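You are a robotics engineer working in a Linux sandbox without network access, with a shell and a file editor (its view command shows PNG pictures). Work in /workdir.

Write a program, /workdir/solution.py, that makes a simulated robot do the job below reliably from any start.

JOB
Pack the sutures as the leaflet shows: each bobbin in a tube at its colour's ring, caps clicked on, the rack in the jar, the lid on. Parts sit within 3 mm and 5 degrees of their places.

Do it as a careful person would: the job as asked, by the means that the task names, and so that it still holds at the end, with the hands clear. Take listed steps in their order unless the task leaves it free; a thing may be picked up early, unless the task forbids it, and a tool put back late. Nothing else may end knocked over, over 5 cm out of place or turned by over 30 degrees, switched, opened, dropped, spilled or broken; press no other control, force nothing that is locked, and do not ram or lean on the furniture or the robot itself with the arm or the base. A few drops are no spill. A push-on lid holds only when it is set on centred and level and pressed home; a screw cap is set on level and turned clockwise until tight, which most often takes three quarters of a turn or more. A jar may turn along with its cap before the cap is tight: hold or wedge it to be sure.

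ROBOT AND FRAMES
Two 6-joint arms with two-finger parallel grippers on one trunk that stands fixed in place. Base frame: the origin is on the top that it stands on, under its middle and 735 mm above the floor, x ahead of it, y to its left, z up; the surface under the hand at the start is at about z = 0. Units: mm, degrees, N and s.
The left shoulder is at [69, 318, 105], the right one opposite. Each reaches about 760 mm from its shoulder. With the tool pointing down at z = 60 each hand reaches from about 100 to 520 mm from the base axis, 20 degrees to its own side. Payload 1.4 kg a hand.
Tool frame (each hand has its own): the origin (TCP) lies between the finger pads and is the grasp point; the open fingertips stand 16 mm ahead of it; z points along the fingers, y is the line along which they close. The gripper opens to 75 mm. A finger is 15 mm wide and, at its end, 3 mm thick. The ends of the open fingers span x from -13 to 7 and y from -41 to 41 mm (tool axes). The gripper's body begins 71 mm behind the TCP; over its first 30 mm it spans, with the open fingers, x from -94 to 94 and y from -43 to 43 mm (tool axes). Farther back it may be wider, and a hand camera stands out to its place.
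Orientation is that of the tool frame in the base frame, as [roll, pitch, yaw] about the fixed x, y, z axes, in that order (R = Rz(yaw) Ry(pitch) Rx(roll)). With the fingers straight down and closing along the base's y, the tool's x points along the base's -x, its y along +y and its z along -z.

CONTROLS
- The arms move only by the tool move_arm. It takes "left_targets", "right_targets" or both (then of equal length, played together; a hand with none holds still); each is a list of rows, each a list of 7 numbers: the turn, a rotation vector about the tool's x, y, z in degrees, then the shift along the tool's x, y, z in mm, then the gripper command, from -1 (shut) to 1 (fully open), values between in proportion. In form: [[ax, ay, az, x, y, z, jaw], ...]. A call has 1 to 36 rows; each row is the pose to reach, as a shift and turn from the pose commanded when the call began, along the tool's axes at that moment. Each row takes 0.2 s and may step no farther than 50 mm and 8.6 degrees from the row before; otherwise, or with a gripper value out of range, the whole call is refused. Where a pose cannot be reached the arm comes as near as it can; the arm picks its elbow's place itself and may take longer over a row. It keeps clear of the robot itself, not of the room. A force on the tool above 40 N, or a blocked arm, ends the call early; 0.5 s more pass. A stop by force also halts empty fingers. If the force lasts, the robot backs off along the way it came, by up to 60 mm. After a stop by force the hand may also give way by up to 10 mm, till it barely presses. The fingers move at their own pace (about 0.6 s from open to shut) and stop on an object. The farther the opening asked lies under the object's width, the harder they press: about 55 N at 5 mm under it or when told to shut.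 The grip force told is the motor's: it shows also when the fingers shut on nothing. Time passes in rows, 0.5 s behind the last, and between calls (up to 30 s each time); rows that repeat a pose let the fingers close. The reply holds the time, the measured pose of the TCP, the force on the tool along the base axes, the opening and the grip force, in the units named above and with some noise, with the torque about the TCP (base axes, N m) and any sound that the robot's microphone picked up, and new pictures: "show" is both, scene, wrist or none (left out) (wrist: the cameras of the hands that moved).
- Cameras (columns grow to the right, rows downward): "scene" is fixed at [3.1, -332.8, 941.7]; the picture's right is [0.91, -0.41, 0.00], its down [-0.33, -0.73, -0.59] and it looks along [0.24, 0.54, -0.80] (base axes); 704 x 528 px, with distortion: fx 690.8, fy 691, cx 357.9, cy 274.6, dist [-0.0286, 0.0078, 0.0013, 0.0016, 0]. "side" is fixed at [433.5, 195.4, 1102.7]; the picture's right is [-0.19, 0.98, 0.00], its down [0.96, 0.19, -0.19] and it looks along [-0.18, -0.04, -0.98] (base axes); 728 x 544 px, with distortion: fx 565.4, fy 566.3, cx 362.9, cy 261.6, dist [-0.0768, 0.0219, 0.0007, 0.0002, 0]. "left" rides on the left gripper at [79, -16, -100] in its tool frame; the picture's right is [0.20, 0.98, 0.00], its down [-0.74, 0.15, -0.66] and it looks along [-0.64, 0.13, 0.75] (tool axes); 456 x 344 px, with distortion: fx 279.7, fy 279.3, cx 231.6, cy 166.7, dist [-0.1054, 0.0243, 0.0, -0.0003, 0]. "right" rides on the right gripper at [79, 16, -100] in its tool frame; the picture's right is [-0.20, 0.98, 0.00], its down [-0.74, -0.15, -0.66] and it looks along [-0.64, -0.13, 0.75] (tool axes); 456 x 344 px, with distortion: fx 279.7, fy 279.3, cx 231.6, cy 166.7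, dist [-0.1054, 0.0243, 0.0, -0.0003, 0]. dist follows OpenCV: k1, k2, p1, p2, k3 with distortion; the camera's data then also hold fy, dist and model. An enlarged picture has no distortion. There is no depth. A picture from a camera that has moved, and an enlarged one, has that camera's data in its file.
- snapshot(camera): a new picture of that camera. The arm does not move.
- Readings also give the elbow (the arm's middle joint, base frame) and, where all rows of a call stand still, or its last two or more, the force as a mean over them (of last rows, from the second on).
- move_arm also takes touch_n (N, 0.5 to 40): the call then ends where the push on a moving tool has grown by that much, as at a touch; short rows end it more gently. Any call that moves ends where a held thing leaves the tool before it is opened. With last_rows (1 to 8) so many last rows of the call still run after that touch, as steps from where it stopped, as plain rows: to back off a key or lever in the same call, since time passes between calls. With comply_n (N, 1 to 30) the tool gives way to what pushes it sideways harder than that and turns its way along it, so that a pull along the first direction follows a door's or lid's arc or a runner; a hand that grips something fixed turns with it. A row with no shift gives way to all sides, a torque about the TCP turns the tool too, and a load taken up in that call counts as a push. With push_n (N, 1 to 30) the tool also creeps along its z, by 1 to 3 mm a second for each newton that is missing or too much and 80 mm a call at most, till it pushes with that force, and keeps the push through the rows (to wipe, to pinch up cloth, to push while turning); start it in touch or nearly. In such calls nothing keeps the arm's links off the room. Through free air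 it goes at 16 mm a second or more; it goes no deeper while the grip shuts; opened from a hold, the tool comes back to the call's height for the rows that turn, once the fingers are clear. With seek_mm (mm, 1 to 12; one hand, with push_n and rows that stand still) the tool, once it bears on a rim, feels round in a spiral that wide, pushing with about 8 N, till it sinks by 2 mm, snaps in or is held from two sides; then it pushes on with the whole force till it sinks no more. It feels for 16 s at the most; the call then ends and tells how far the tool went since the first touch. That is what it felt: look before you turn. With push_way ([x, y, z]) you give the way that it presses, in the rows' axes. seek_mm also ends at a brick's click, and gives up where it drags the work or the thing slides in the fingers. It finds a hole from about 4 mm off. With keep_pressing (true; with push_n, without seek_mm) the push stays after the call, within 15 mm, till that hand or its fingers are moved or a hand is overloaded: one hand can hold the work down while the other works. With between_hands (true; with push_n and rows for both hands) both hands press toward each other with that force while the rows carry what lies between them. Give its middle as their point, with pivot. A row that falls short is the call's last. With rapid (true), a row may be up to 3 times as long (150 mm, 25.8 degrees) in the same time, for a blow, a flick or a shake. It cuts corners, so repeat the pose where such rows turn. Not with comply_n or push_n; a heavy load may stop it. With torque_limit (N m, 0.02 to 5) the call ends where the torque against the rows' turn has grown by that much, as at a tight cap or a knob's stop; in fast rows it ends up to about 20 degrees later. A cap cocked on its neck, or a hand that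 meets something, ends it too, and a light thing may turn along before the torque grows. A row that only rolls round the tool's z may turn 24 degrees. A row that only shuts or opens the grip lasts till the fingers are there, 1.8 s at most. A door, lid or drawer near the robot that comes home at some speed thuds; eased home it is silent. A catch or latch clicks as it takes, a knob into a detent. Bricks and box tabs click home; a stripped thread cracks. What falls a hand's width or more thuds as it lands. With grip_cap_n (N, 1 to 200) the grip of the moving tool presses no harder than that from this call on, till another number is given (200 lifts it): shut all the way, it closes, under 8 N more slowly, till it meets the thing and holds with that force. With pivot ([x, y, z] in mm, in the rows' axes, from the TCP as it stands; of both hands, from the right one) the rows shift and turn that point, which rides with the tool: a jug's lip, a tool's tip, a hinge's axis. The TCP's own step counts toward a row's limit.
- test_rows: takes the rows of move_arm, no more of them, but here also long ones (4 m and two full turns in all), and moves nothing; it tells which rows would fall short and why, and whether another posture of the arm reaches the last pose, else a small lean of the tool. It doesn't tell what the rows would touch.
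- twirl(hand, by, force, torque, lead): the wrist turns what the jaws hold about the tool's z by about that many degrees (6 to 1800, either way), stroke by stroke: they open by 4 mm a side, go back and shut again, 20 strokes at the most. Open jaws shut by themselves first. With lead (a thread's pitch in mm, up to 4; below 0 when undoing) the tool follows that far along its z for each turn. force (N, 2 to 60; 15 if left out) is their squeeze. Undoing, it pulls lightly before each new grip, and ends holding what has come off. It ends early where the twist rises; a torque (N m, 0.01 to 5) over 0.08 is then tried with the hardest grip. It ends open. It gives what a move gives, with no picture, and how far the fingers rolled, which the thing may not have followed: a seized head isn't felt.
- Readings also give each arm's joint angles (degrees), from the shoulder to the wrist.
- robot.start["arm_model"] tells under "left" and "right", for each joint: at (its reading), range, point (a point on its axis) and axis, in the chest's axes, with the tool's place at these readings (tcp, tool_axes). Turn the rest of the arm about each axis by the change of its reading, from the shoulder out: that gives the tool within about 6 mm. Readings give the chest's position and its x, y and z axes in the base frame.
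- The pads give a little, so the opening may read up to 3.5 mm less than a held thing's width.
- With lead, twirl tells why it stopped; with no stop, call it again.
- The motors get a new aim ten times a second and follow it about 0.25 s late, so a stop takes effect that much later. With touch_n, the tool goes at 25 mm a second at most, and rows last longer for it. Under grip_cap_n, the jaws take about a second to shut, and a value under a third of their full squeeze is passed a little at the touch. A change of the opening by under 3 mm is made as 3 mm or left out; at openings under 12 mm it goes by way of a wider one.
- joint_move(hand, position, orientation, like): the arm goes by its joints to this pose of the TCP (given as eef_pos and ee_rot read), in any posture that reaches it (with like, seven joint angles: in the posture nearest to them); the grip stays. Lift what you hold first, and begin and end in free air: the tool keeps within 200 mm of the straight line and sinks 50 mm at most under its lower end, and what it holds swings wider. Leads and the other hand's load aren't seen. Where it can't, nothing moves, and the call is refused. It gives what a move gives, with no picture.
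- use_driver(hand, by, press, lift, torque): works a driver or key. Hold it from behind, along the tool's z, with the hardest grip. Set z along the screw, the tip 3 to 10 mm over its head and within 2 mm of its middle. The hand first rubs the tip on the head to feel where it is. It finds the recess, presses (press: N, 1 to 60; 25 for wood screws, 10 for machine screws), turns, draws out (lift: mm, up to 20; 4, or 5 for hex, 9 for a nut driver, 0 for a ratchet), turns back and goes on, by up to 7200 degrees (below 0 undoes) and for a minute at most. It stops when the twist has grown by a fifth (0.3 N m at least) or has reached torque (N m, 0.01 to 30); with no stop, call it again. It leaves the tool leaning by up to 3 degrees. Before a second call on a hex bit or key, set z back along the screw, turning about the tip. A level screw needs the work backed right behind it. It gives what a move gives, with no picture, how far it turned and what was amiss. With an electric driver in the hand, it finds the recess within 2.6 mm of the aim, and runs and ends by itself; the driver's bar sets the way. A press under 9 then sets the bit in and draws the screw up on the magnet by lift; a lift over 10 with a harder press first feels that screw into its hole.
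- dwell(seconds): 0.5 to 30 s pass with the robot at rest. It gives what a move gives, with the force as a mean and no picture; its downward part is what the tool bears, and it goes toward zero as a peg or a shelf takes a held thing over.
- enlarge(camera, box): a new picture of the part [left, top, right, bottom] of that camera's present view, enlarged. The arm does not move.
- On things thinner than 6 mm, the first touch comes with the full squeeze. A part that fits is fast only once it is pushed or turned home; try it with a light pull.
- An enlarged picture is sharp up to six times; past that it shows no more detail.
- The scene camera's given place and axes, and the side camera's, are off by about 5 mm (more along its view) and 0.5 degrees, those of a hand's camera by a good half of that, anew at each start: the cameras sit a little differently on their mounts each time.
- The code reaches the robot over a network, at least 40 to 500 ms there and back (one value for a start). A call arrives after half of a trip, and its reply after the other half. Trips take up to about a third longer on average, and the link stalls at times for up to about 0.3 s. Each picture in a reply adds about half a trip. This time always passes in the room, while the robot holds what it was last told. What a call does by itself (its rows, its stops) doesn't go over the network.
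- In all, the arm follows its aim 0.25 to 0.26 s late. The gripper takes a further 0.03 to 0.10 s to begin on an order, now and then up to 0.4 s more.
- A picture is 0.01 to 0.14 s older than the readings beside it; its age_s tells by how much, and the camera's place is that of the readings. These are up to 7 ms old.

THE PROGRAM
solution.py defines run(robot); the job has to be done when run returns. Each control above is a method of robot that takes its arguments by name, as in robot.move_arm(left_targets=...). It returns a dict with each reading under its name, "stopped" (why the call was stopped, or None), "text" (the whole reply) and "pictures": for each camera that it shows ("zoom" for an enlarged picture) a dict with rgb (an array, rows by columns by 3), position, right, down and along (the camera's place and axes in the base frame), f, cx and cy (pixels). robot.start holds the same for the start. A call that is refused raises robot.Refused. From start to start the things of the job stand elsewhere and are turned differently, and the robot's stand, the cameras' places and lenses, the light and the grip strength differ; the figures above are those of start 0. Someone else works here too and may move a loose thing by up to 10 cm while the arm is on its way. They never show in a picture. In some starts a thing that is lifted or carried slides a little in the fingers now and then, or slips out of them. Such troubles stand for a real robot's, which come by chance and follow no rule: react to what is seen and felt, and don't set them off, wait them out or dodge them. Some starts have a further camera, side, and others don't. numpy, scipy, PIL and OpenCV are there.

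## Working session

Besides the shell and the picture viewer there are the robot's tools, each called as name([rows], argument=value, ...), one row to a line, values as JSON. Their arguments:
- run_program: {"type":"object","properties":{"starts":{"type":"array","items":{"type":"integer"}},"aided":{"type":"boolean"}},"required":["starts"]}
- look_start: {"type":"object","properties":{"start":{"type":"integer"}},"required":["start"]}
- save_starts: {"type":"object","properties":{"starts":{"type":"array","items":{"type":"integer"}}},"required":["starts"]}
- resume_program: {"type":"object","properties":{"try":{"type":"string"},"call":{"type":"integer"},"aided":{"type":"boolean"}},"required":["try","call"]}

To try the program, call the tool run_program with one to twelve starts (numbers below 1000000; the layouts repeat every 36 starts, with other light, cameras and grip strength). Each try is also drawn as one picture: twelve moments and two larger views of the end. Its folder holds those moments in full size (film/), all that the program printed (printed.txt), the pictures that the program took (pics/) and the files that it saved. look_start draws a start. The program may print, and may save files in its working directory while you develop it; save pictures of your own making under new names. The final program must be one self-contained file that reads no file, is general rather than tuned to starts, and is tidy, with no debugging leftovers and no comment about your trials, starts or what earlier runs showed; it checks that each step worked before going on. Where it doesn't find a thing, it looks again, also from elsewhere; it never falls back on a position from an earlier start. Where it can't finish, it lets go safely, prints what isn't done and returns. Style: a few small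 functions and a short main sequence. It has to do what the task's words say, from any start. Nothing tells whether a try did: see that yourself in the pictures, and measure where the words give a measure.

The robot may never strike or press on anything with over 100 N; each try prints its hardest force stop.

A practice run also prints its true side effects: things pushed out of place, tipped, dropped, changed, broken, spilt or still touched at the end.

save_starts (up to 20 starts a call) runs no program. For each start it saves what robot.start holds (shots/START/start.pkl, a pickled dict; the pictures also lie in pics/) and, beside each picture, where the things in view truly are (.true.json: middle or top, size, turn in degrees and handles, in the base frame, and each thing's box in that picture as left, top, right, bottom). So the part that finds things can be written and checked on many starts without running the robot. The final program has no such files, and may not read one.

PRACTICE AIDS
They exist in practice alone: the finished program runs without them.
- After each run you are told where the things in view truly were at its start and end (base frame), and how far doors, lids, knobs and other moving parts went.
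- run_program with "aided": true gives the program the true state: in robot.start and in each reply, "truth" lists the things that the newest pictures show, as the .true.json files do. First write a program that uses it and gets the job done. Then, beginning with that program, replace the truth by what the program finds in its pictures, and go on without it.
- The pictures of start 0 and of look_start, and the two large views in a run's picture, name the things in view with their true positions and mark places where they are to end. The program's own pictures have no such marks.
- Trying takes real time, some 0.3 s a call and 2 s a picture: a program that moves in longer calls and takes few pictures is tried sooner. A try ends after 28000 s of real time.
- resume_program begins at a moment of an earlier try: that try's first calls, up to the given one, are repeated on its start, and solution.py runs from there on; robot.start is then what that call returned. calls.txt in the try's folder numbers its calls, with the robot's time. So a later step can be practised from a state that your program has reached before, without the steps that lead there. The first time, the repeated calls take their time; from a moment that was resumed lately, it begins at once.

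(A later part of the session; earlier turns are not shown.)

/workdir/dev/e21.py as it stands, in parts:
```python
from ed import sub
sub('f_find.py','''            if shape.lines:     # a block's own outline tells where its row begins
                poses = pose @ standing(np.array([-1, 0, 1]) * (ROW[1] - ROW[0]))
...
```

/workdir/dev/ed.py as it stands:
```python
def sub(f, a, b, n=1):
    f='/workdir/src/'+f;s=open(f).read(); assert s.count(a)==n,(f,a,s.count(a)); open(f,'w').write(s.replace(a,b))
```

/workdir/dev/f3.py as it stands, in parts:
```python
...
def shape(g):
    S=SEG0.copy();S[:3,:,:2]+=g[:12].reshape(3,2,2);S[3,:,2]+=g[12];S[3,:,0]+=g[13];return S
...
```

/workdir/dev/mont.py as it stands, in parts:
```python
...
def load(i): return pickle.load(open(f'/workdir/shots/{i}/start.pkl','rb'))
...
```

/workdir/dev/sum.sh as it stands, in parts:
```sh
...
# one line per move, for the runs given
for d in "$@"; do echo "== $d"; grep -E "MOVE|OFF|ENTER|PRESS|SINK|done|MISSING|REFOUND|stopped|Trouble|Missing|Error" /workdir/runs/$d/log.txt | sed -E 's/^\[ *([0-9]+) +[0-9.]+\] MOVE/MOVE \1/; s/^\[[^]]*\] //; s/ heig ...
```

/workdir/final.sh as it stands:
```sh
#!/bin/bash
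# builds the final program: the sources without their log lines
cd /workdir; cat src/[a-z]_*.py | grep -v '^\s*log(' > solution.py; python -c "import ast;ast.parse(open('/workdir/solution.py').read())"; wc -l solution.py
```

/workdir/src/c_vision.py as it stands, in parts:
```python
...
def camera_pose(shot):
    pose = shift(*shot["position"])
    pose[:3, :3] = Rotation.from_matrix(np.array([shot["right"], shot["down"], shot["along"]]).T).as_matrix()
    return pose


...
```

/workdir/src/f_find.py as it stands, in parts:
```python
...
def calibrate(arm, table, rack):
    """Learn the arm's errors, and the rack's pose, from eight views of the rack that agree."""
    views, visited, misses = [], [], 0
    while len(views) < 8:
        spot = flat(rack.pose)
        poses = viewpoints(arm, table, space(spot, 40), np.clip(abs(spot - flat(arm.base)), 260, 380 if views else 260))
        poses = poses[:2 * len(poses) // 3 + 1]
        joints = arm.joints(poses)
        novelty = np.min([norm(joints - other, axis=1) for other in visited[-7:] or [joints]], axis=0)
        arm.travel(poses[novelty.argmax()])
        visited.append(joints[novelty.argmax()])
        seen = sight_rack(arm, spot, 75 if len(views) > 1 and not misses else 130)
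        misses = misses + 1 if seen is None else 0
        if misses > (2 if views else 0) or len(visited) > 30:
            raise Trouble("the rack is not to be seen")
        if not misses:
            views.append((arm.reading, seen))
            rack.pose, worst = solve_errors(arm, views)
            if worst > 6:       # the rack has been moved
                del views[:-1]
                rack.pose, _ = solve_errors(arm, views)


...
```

run_program(starts=[220,65,14,50,29,34], aided=true)

```text
start 220: the program ran to its end; ended at 414 s after 119 calls; force stops 0; side effects: none; picture: runs/033_start220/film.png
truly, at the start (base frame, mm): tube rack middle [281.0, 276.0, 59.0], turned -22.0 degrees; suture tube middle [416.0, 499.0, 41.0], turned 11.0 degrees; suture bobbin middle [163.0, 375.0, 35.0], turned 8.0 degrees; suture tube middle [424.0, 460.0, 41.0], turned 11.0 degrees; suture bobbin middle [146.0, 494.0, 35.0], turned 8.0 degrees; suture tube middle [431.0, 421.0, 41.0], turned 11.0 degrees; suture bobbin middle [175.0, 296.0, 35.0], turned 8.0 degrees; suture tube middle [438.0, 381.0, 41.0], turned 11.0 degrees; suture bobbin middle [152.0, 454.0, 35.0], turned 8.0 degrees; suture tube middle [446.0, 342.0, 41.0], turned 11.0 degrees; suture bobbin middle [169.0, 336.0, 35.0], turned 8.0 degrees; suture tube middle [453.0, 303.0, 41.0], turned 11.0 degrees; suture bobbin middle [158.0, 415.0, 35.0], turned 8.0 degrees; soaking jar middle [435.0, -167.0, 67.0], turned 13.0 degrees; steel lid middle [400.0, 97.0, 19.0], turned 2.0 degrees; tube cap middle [213.0, 49.0, 12.0], turned -5.0 degrees
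truly, at the end (base frame, mm): tube rack middle [281.0, 276.0, 59.0], turned -22.0 degrees; suture tube middle [416.0, 499.0, 41.0], turned 11.0 degrees; suture bobbin middle [163.0, 375.0, 35.0], turned 8.0 degrees; suture tube middle [424.0, 460.0, 41.0], turned 11.0 degrees; suture bobbin middle [146.0, 494.0, 35.0], turned 8.0 degrees; suture tube middle [431.0, 421.0, 41.0], turned 11.0 degrees; suture bobbin middle [175.0, 296.0, 35.0], turned 8.0 degrees; suture tube middle [438.0, 381.0, 41.0], turned 11.0 degrees; suture bobbin middle [152.0, 454.0, 35.0], turned 8.0 degrees; suture tube middle [446.0, 342.0, 41.0], turned 11.0 degrees; suture bobbin middle [169.0, 336.0, 35.0], turned 8.0 degrees; suture tube middle [453.0, 303.0, 41.0], turned 11.0 degrees; suture bobbin middle [158.0, 415.0, 35.0], turned 8.0 degrees; soaking jar middle [435.0, -167.0, 67.0], turned 13.0 degrees; steel lid middle [400.0, 97.0, 19.0], turned 2.0 degrees; tube cap middle [213.0, 49.0, 12.0], turned -5.0 degrees

start 65: the program ran to its end; ended at 391 s after 119 calls; force stops 0; side effects: none; picture: runs/033_start65/film.png
truly, at the start (base frame, mm): tube rack middle [304.0, 237.0, 59.0], turned 108.0 degrees; suture tube middle [424.0, 533.0, 41.0], turned -13.0 degrees; suture bobbin middle [174.0, 377.0, 35.0], turned -9.0 degrees; suture tube middle [415.0, 494.0, 41.0], turned -13.0 degrees; suture bobbin middle [193.0, 495.0, 35.0], turned -9.0 degrees; suture tube middle [406.0, 455.0, 41.0], turned -13.0 degrees; suture bobbin middle [161.0, 298.0, 35.0], turned -9.0 degrees; suture tube middle [397.0, 416.0, 41.0], turned -13.0 degrees; suture bobbin middle [186.0, 455.0, 35.0], turned -9.0 degrees; suture tube middle [388.0, 377.0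, 41.0], turned -13.0 degrees; suture bobbin middle [167.0, 337.0, 35.0], turned -9.0 degrees; suture tube middle [379.0, 338.0, 41.0], turned -13.0 degrees; suture bobbin middle [180.0, 416.0, 35.0], turned -9.0 degrees; soaking jar middle [517.0, -80.0, 67.0], turned 59.0 degrees; steel lid middle [402.0, 70.0, 19.0], turned -6.0 degrees; tube cap middle [203.0, 79.0, 12.0], turned -12.0 degrees
truly, at the end (base frame, mm): tube rack middle [304.0, 237.0, 59.0], turned 108.0 degrees; suture tube middle [424.0, 533.0, 41.0], turned -13.0 degrees; suture bobbin middle [174.0, 377.0, 35.0], turned -9.0 degrees; suture tube middle [415.0, 494.0, 41.0], turned -13.0 degrees; suture bobbin middle [193.0, 495.0, 35.0], turned -9.0 degrees; suture tube middle [406.0, 455.0, 41.0], turned -13.0 degrees; suture bobbin middle [161.0, 298.0, 35.0], turned -9.0 degrees; suture tube middle [397.0, 416.0, 41.0], turned -13.0 degrees; suture bobbin middle [186.0, 455.0, 35.0], turned -9.0 degrees; suture tube middle [388.0, 377.0, 41.0], turned -13.0 degrees; suture bobbin middle [167.0, 337.0, 35.0], turned -9.0 degrees; suture tube middle [379.0, 338.0, 41.0], turned -13.0 degrees; suture bobbin middle [180.0, 416.0, 35.0], turned -9.0 degrees; soaking jar middle [517.0, -80.0, 67.0], turned 59.0 degrees; steel lid middle [402.0, 70.0, 19.0], turned -6.0 degrees; tube cap middle [203.0, 79.0, 12.0], turned -12.0 degrees

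start 14: the program ran to its end; ended at 348 s after 89 calls; force stops 0; side effects: none; picture: runs/033_start14/film.png
truly, at the start (base frame, mm): tube rack middle [375.0, -89.0, 59.0], turned -1.0 degrees; suture tube middle [295.0, 150.0, 41.0], turned 49.0 degrees; suture bobbin middle [176.0, -133.0, 35.0], turned 16.0 degrees; suture tube middle [325.0, 124.0, 41.0], turned 49.0 degrees; suture bobbin middle [142.0, -18.0, 35.0], turned 16.0 degrees; suture tube middle [355.0, 97.0, 41.0], turned 49.0 degrees; suture bobbin middle [198.0, -210.0, 35.0], turned 16.0 degrees; suture tube middle [386.0, 71.0, 41.0], turned 49.0 degrees; suture bobbin middle [153.0, -57.0, 35.0], turned 16.0 degrees; suture tube middle [416.0, 45.0, 41.0], turned 49.0 degrees; suture bobbin middle [187.0, -172.0, 35.0], turned 16.0 degrees; suture tube middle [446.0, 18.0, 41.0], turned 49.0 degrees; suture bobbin middle [165.0, -95.0, 35.0], turned 16.0 degrees; soaking jar middle [718.0, -307.0, 67.0], turned -98.0 degrees; steel lid middle [552.0, -169.0, 19.0], turned 46.0 degrees; tube cap middle [441.0, -299.0, 12.0], turned 48.0 degrees
truly, at the end (base frame, mm): tube rack middle [375.0, -89.0, 59.0], turned -1.0 degrees; suture tube middle [295.0, 150.0, 41.0], turned 49.0 degrees; suture bobbin middle [176.0, -133.0, 35.0], turned 16.0 degrees; suture tube middle [325.0, 124.0, 41.0], turned 49.0 degrees; suture bobbin middle [142.0, -18.0, 35.0], turned 16.0 degrees; suture tube middle [355.0, 97.0, 41.0], turned 49.0 degrees; suture bobbin middle [198.0, -210.0, 35.0], turned 16.0 degrees; suture tube middle [386.0, 71.0, 41.0], turned 49.0 degrees; suture bobbin middle [153.0, -57.0, 35.0], turned 16.0 degrees; suture tube middle [416.0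, 45.0, 41.0], turned 49.0 degrees; suture bobbin middle [187.0, -172.0, 35.0], turned 16.0 degrees; suture tube middle [446.0, 18.0, 41.0], turned 49.0 degrees; suture bobbin middle [165.0, -95.0, 35.0], turned 16.0 degrees; soaking jar middle [718.0, -307.0, 67.0], turned -98.0 degrees; steel lid middle [552.0, -169.0, 19.0], turned 46.0 degrees; tube cap middle [441.0, -299.0, 12.0], turned 48.0 degrees

start 50: the program ran to its end; ended at 355 s after 98 calls; force stops 0; side effects: none; picture: runs/033_start50/film.png
truly, at the start (base frame, mm): tube rack middle [375.0, -89.0, 59.0], turned -1.0 degrees; suture tube middle [295.0, 150.0, 41.0], turned 49.0 degrees; suture bobbin middle [176.0, -133.0, 35.0], turned 16.0 degrees; suture tube middle [325.0, 124.0, 41.0], turned 49.0 degrees; suture bobbin middle [142.0, -18.0, 35.0], turned 16.0 degrees; suture tube middle [355.0, 97.0, 41.0], turned 49.0 degrees; suture bobbin middle [198.0, -210.0, 35.0], turned 16.0 degrees; suture tube middle [386.0, 71.0, 41.0], turned 49.0 degrees; suture bobbin middle [153.0, -57.0, 35.0], turned 16.0 degrees; suture tube middle [416.0, 45.0, 41.0], turned 49.0 degrees; suture bobbin middle [187.0, -172.0, 35.0], turned 16.0 degrees; suture tube middle [446.0, 18.0, 41.0], turned 49.0 degrees; suture bobbin middle [165.0, -95.0, 35.0], turned 16.0 degrees; soaking jar middle [718.0, -307.0, 67.0], turned -98.0 degrees; steel lid middle [552.0, -169.0, 19.0], turned 46.0 degrees; tube cap middle [441.0, -299.0, 12.0], turned 48.0 degrees
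truly, at the end (base frame, mm): tube rack middle [375.0, -89.0, 59.0], turned -1.0 degrees; suture tube middle [295.0, 150.0, 41.0], turned 49.0 degrees; suture bobbin middle [176.0, -133.0, 35.0], turned 16.0 degrees; suture tube middle [325.0, 124.0, 41.0], turned 49.0 degrees; suture bobbin middle [142.0, -18.0, 35.0], turned 16.0 degrees; suture tube middle [355.0, 97.0, 41.0], turned 49.0 degrees; suture bobbin middle [198.0, -210.0, 35.0], turned 16.0 degrees; suture tube middle [386.0, 71.0, 41.0], turned 49.0 degrees; suture bobbin middle [153.0, -57.0, 35.0], turned 16.0 degrees; suture tube middle [416.0, 45.0, 41.0], turned 49.0 degrees; suture bobbin middle [187.0, -172.0, 35.0], turned 16.0 degrees; suture tube middle [446.0, 18.0, 41.0], turned 49.0 degrees; suture bobbin middle [165.0, -95.0, 35.0], turned 16.0 degrees; soaking jar middle [718.0, -307.0, 67.0], turned -98.0 degrees; steel lid middle [552.0, -169.0, 19.0], turned 46.0 degrees; tube cap middle [441.0, -299.0, 12.0], turned 48.0 degrees

start 29: the program ran to its end; ended at 392 s after 118 calls; force stops 0; side effects: none; picture: runs/033_start29/film.png
truly, at the start (base frame, mm): tube rack middle [304.0, 237.0, 59.0], turned 108.0 degrees; suture tube middle [424.0, 533.0, 41.0], turned -13.0 degrees; suture bobbin middle [174.0, 377.0, 35.0], turned -9.0 degrees; suture tube middle [415.0, 494.0, 41.0], turned -13.0 degrees; suture bobbin middle [193.0, 495.0, 35.0], turned -9.0 degrees; suture tube middle [406.0, 455.0, 41.0], turned -13.0 degrees; suture bobbin middle [161.0, 298.0, 35.0], turned -9.0 degrees; suture tube middle [397.0, 416.0, 41.0], turned -13.0 degrees; suture bobbin middle [186.0, 455.0, 35.0], turned -9.0 degrees; suture tube middle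 [388.0, 377.0, 41.0], turned -13.0 degrees; suture bobbin middle [167.0, 337.0, 35.0], turned -9.0 degrees; suture tube middle [379.0, 338.0, 41.0], turned -13.0 degrees; suture bobbin middle [180.0, 416.0, 35.0], turned -9.0 degrees; soaking jar middle [517.0, -80.0, 67.0], turned 59.0 degrees; steel lid middle [402.0, 70.0, 19.0], turned -6.0 degrees; tube cap middle [203.0, 79.0, 12.0], turned -12.0 degrees
truly, at the end (base frame, mm): tube rack middle [304.0, 237.0, 59.0], turned 108.0 degrees; suture tube middle [424.0, 533.0, 41.0], turned -13.0 degrees; suture bobbin middle [174.0, 377.0, 35.0], turned -9.0 degrees; suture tube middle [415.0, 494.0, 41.0], turned -13.0 degrees; suture bobbin middle [193.0, 495.0, 35.0], turned -9.0 degrees; suture tube middle [406.0, 455.0, 41.0], turned -13.0 degrees; suture bobbin middle [161.0, 298.0, 35.0], turned -9.0 degrees; suture tube middle [397.0, 416.0, 41.0], turned -13.0 degrees; suture bobbin middle [186.0, 455.0, 35.0], turned -9.0 degrees; suture tube middle [388.0, 377.0, 41.0], turned -13.0 degrees; suture bobbin middle [167.0, 337.0, 35.0], turned -9.0 degrees; suture tube middle [379.0, 338.0, 41.0], turned -13.0 degrees; suture bobbin middle [180.0, 416.0, 35.0], turned -9.0 degrees; soaking jar middle [517.0, -80.0, 67.0], turned 59.0 degrees; steel lid middle [402.0, 70.0, 19.0], turned -6.0 degrees; tube cap middle [203.0, 79.0, 12.0], turned -12.0 degrees

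start 34: the program ran to its end; ended at 409 s after 114 calls; force stops 0; side effects: none; picture: runs/033_start34/film.png
truly, at the start (base frame, mm): tube rack middle [308.0, 208.0, 59.0], turned -82.0 degrees; suture tube middle [443.0, 461.0, 41.0], turned -9.0 degrees; suture bobbin middle [248.0, 449.0, 35.0], turned 22.0 degrees; suture tube middle [437.0, 421.0, 41.0], turned -9.0 degrees; suture bobbin middle [203.0, 560.0, 35.0], turned 22.0 degrees; suture tube middle [431.0, 382.0, 41.0], turned -9.0 degrees; suture bobbin middle [278.0, 375.0, 35.0], turned 22.0 degrees; suture tube middle [425.0, 342.0, 41.0], turned -9.0 degrees; suture bobbin middle [218.0, 523.0, 35.0], turned 22.0 degrees; suture tube middle [418.0, 303.0, 41.0], turned -9.0 degrees; suture bobbin middle [263.0, 412.0, 35.0], turned 22.0 degrees; suture tube middle [412.0, 263.0, 41.0], turned -9.0 degrees; suture bobbin middle [233.0, 486.0, 35.0], turned 22.0 degrees; soaking jar middle [482.0, -94.0, 67.0], turned 165.0 degrees; steel lid middle [405.0, 58.0, 19.0], turned -91.0 degrees; tube cap middle [200.0, 67.0, 12.0], turned -11.0 degrees
truly, at the end (base frame, mm): tube rack middle [308.0, 208.0, 59.0], turned -82.0 degrees; suture tube middle [443.0, 461.0, 41.0], turned -9.0 degrees; suture bobbin middle [248.0, 449.0, 35.0], turned 22.0 degrees; suture tube middle [437.0, 421.0, 41.0], turned -9.0 degrees; suture bobbin middle [203.0, 560.0, 35.0], turned 22.0 degrees; suture tube middle [431.0, 382.0, 41.0], turned -9.0 degrees; suture bobbin middle [278.0, 375.0, 35.0], turned 22.0 degrees; suture tube middle [425.0, 342.0, 41.0], turned -9.0 degrees; suture bobbin middle [218.0, 523.0, 35.0], turned 22.0 degrees; suture tube middle [418.0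, 303.0, 41.0], turned -9.0 degrees; suture bobbin middle [263.0, 412.0, 35.0], turned 22.0 degrees; suture tube middle [412.0, 263.0, 41.0], turned -9.0 degrees; suture bobbin middle [233.0, 486.0, 35.0], turned 22.0 degrees; soaking jar middle [482.0, -94.0, 67.0], turned 165.0 degrees; steel lid middle [405.0, 58.0, 19.0], turned -91.0 degrees; tube cap middle [200.0, 67.0, 12.0], turned -11.0 degrees
```

```bash
cd /workdir; for s in 220 65 14 50 29 34; do echo "== $s"; grep -E " errors " runs/033_start$s/log.txt | sed -E 's/.*errors ([0-9]) rack.*worst ([0-9.]+).*/\1:\2/' | tr '\n' ' '; echo; grep -E " errors 8" runs/033_start$s/log.txt | cut -c1-120; grep -c "fit rack" runs/033_start$s/log.txt; done; ls runs/031_start221/pics | tail -5; ls runs/031_start221/film; cat dev/v3.py
```

```text
== 220
1:1.1 1:1.1 1:1.1 2:1.1 1:1.0 3:1.0 1:1.3 4:1.4 1:0.8 5:1.7 1:1.0 6:1.7 1:1.0 7:1.7 1:0.7 8:1.7 1:0.7 1:0.7 1:0.6 2:0.7 1:0.7 3:1.7 1:0.7 4:1.9 1:0.7 5:2.0 1:0.8 6:2.0 1:0.7 7:1.9 1:0.7 8:2.0 
[ 29   95.5]  errors 8 rack [281.76 275.5 ] worst 1.7 offsets [-0.   -0.25 -0.47 -2.75 -0.17  2.49]
[117  401.6]  errors 8 rack [285.15 277.99] worst 2.0 offsets [ 0.08  0.92  0.69 -0.92  0.37 -1.42]
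32
== 65
1:1.0 1:1.0 1:1.1 2:1.0 1:1.0 3:1.2 1:0.7 4:1.0 1:1.1 5:1.2 1:0.9 6:1.7 1:0.7 7:1.8 1:0.8 8:1.9 1:1.1 1:1.1 1:1.4 2:1.5 1:1.2 3:2.0 1:1.4 4:2.2 1:1.3 5:2.3 1:1.2 6:2.4 1:1.2 7:2.3 1:1.4 8:2.4 
[ 28   92.9]  errors 8 rack [305.14 238.43] worst 1.9 offsets [-0.01  0.36 -0.96  0.96  0.9  -2.03]
[117  378.9]  errors 8 rack [300.9  237.53] worst 2.4 offsets [ 0.03  0.27  0.16  1.48 -1.73  3.44]
32
== 14
1:0.7 1:0.7 1:0.5 2:0.7 1:0.6 3:2.0 1:0.6 4:2.0 1:0.6 5:2.1 1:0.4 6:2.0 1:0.2 7:2.0 1:0.3 8:2.1 
[ 27  103.6]  errors 8 rack [375.05 -88.04] worst 2.1 offsets [ 0.03  0.42 -0.12 -0.71 -0.21 -2.77]
16
== 50
1:0.8 1:0.8 1:4.1 1:5.4 1:0.7 2:1.4 1:0.7 3:1.3 1:0.6 4:1.3 1:0.3 5:1.3 1:0.8 6:1.7 1:0.7 7:1.6 1:4.1 1:0.5 8:1.6 
[ 35  125.5]  errors 8 rack [375.26 -87.22] worst 1.6 offsets [ 0.03  0.63  0.08 -0.94 -0.28 -2.62]
22
== 29
1:1.0 1:1.0 1:1.1 2:1.0 1:0.7 3:1.4 1:0.6 4:1.9 1:1.0 5:2.0 1:0.9 6:1.8 1:0.7 7:1.9 1:1.0 8:1.8 1:0.8 1:0.8 1:1.2 2:1.1 1:1.0 3:1.7 1:1.2 4:1.8 1:1.0 5:2.0 1:0.9 6:2.1 1:1.2 7:2.1 1:0.9 8:2.2 
[ 28   93.5]  errors 8 rack [304.89 238.46] worst 1.8 offsets [-0.02  0.42 -0.66  0.65  0.84 -1.92]
[116  380.8]  errors 8 rack [301.15 238.16] worst 2.2 offsets [ 0.04  0.26  0.25  1.36 -1.6   2.92]
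32
== 34
1:0.6 1:0.6 1:0.7 2:1.5 1:0.8 3:1.3 1:0.4 4:1.3 1:0.7 5:1.4 1:0.5 6:1.3 1:0.6 7:1.4 1:0.7 8:1.7 1:1.0 1:1.0 1:0.9 2:1.3 1:1.1 3:2.0 1:1.1 4:2.2 1:1.1 5:2.2 1:1.0 6:2.3 1:1.1 7:2.6 1:1.1 8:2.5 
[ 26   87.8]  errors 8 rack [308.44 206.17] worst 1.7 offsets [-0.    0.21  0.05  1.65 -0.77  2.54]
[112  396.7]  errors 8 rack [312.87 210.63] worst 2.5 offsets [ 0.01  0.41  0.23  3.46  1.27 -0.23]
32
726_zoom.png
730_zoom.json
730_zoom.png
735_zoom.json
735_zoom.png
00_0s.png
01_46s.png
02_71s.png
03_110s.png
04_160s.png
05_335s.png
06_418s.png
07_582s.png
08_806s.png
09_1052s.png
10_1168s.png
11_1326s.png
# python v3.py cols folder id id ...  -> view/a.png from a run's own pics
import cv2,numpy as np,sys
cols=int(sys.argv[1]);ims=[]
for i in map(int,sys.argv[3:]):
    im=cv2.imread(f'/workdir/runs/{sys.argv[2]}/pics/{i:03d}_zoom.png')
    if im is None: continue
    im=cv2.resize(im,(456,344),interpolation=cv2.INTER_AREA); cv2.putText(im,str(i),(5,20),0,.7,(0,255,255),2); ims.append(im)
while len(ims)%cols: ims.append(0*ims[0])
cv2.imwrite('/workdir/view/a.png',np.vstack([np.hstack(ims[k:k+cols]) for k in range(0,len(ims),cols)]))
```

```bash
cd /workdir/dev; python - <<'E'
from ed import sub
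sub('f_find.py','if misses > (2 if views else 0) or len(visited) > 30:','if misses > (4 if views else 0) or len(visited) > 30:')
E
cd ..; cat runs/031_start221/pics/730_zoom.json | head -c 600; echo; cat > dev/v4.py <<'E'
# python v4.py RUN start... -> view/a.png: for each start the program's own picture after the last bobbin is in
import cv2,numpy as np,sys,glob,json
ims=[]
for s in sys.argv[2:]:
    d=f'/workdir/runs/{sys.argv[1]}_start{s}/pics';P=[]
    for f in sorted(glob.glob(d+'/*_zoom.json'),key=lambda f:int(f.split('/')[-1].split('_')[0])):
        j=json.load(open(f));P.append((f,np.array(j['position']),j))
    # a cap is taken when the camera is at its lowest, late in the run: take the picture before the first of these visits
    z=np.array([p[1][2] for p in P]);n=len(P);k=None
    def hit(j,zz):
        h,w=cv2.imread(P[0][0][:-4]+'png').shape[:2] if 0 else (344,456)
        r=np.array(j['along'])+np.array(j['right'])*(j.get('width',w)/2-j['cx'])/j['f']+np.array(j['down'])*(j.get('height',h)/2-j['cy'])/j['f']
        return np.array(j['position'])+r*(zz-j['position'][2])/r[2]
    for i in range(int(.55*n),n):
        im=cv2.imread(P[i][0][:-4]+'png');g=cv2.resize(im,(64,48),interpolation=cv2.INTER_AREA).astype(int)
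        if np.linalg.norm(hit(P[i][2],12)-P[i][1])<150: k=i;break
    k0=k
    while k>0 and np.linalg.norm(hit(P[k][2],12)[:2]-hit(P[k0][2],12)[:2])<40: k-=1
    im=cv2.resize(cv2.imread(P[k][0][:-4]+'png'),(400,300),interpolation=cv2.INTER_AREA)
    cv2.putText(im,s+':'+P[k][0].split('/')[-1].split('_')[0],(5,20),0,.7,(0,255,255),2);ims.append(im)
cols=4
while len(ims)%cols: ims.append(0*ims[0])
cv2.imwrite('/workdir/view/a.png',np.vstack([np.hstack(ims[k:k+cols]) for k in range(0,len(ims),cols)]))
E
python -c "
import cv2;print(cv2.imread('/workdir/runs/031_start221/pics/730_zoom.png').shape)"; python dev/v4.py 031 213 214 215 216 217 218 219 221 222 223 224
```

```text
{"position": [335.4, -238.4, 244.9], "right": [0.0244, 0.9957, 0.0892], "down": [0.4334, -0.091, 0.8966], "along": [0.9009, 0.0168, -0.4337], "f": 279.8, "cx": 226.8, "cy": 184.4, "age_s": 0.084}
(347, 456, 3)
```

View /workdir/view/a.png

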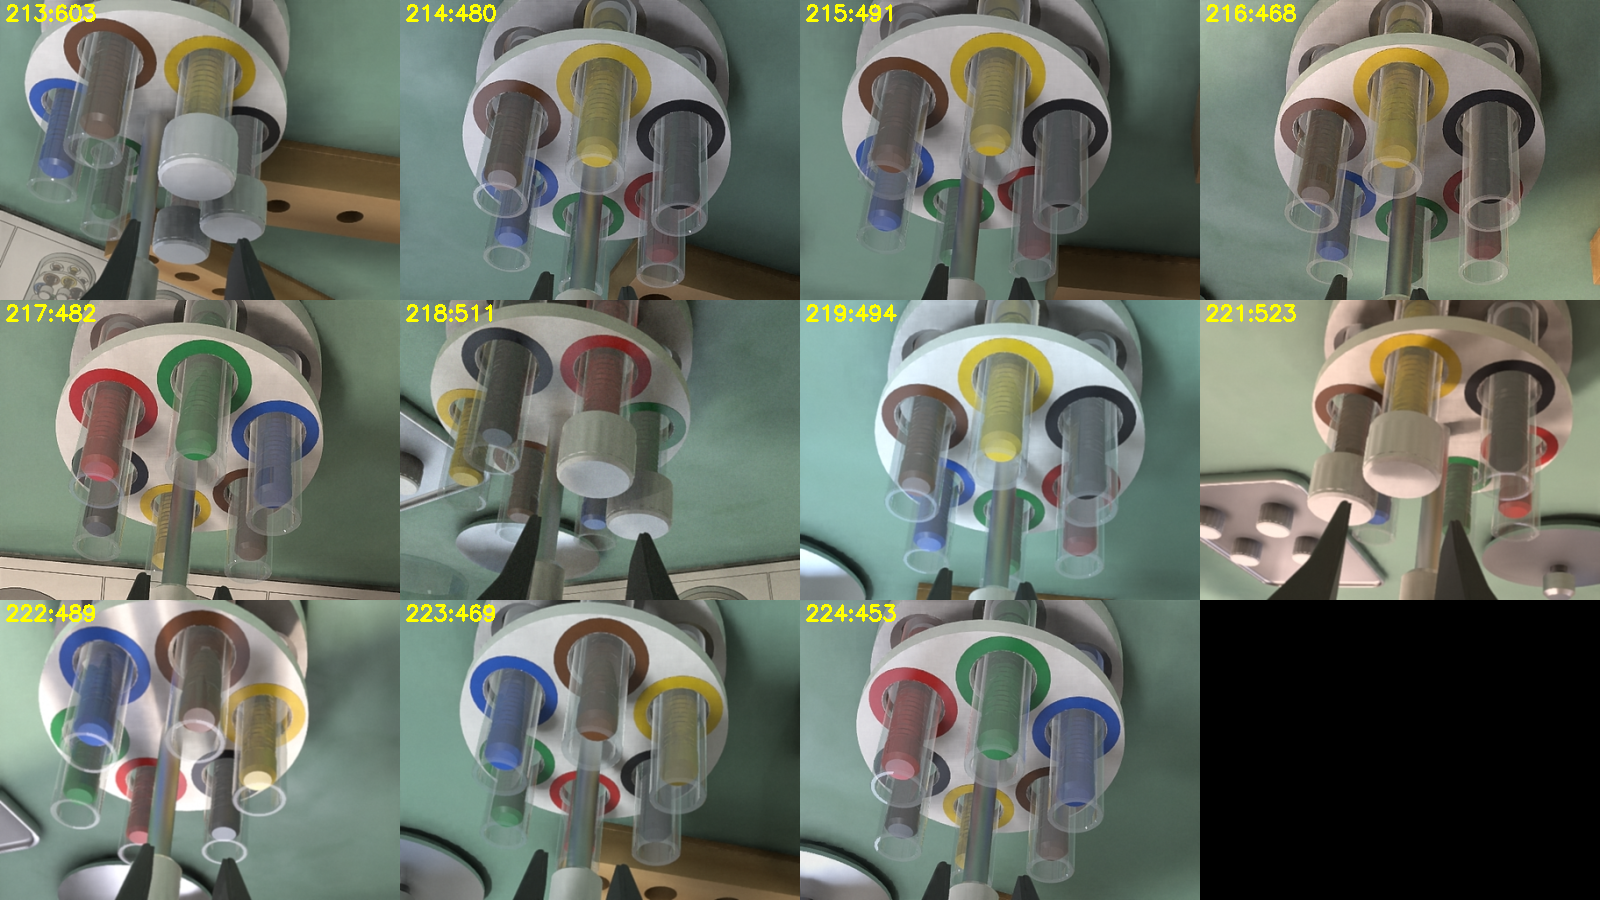

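```bash
cd /workdir; ./final.sh; awk 'length>120{print FILENAME": "FNR": "length}' solution.py; cp solution.py /tmp/final_034.py
```

```text
1692 solution.py
```

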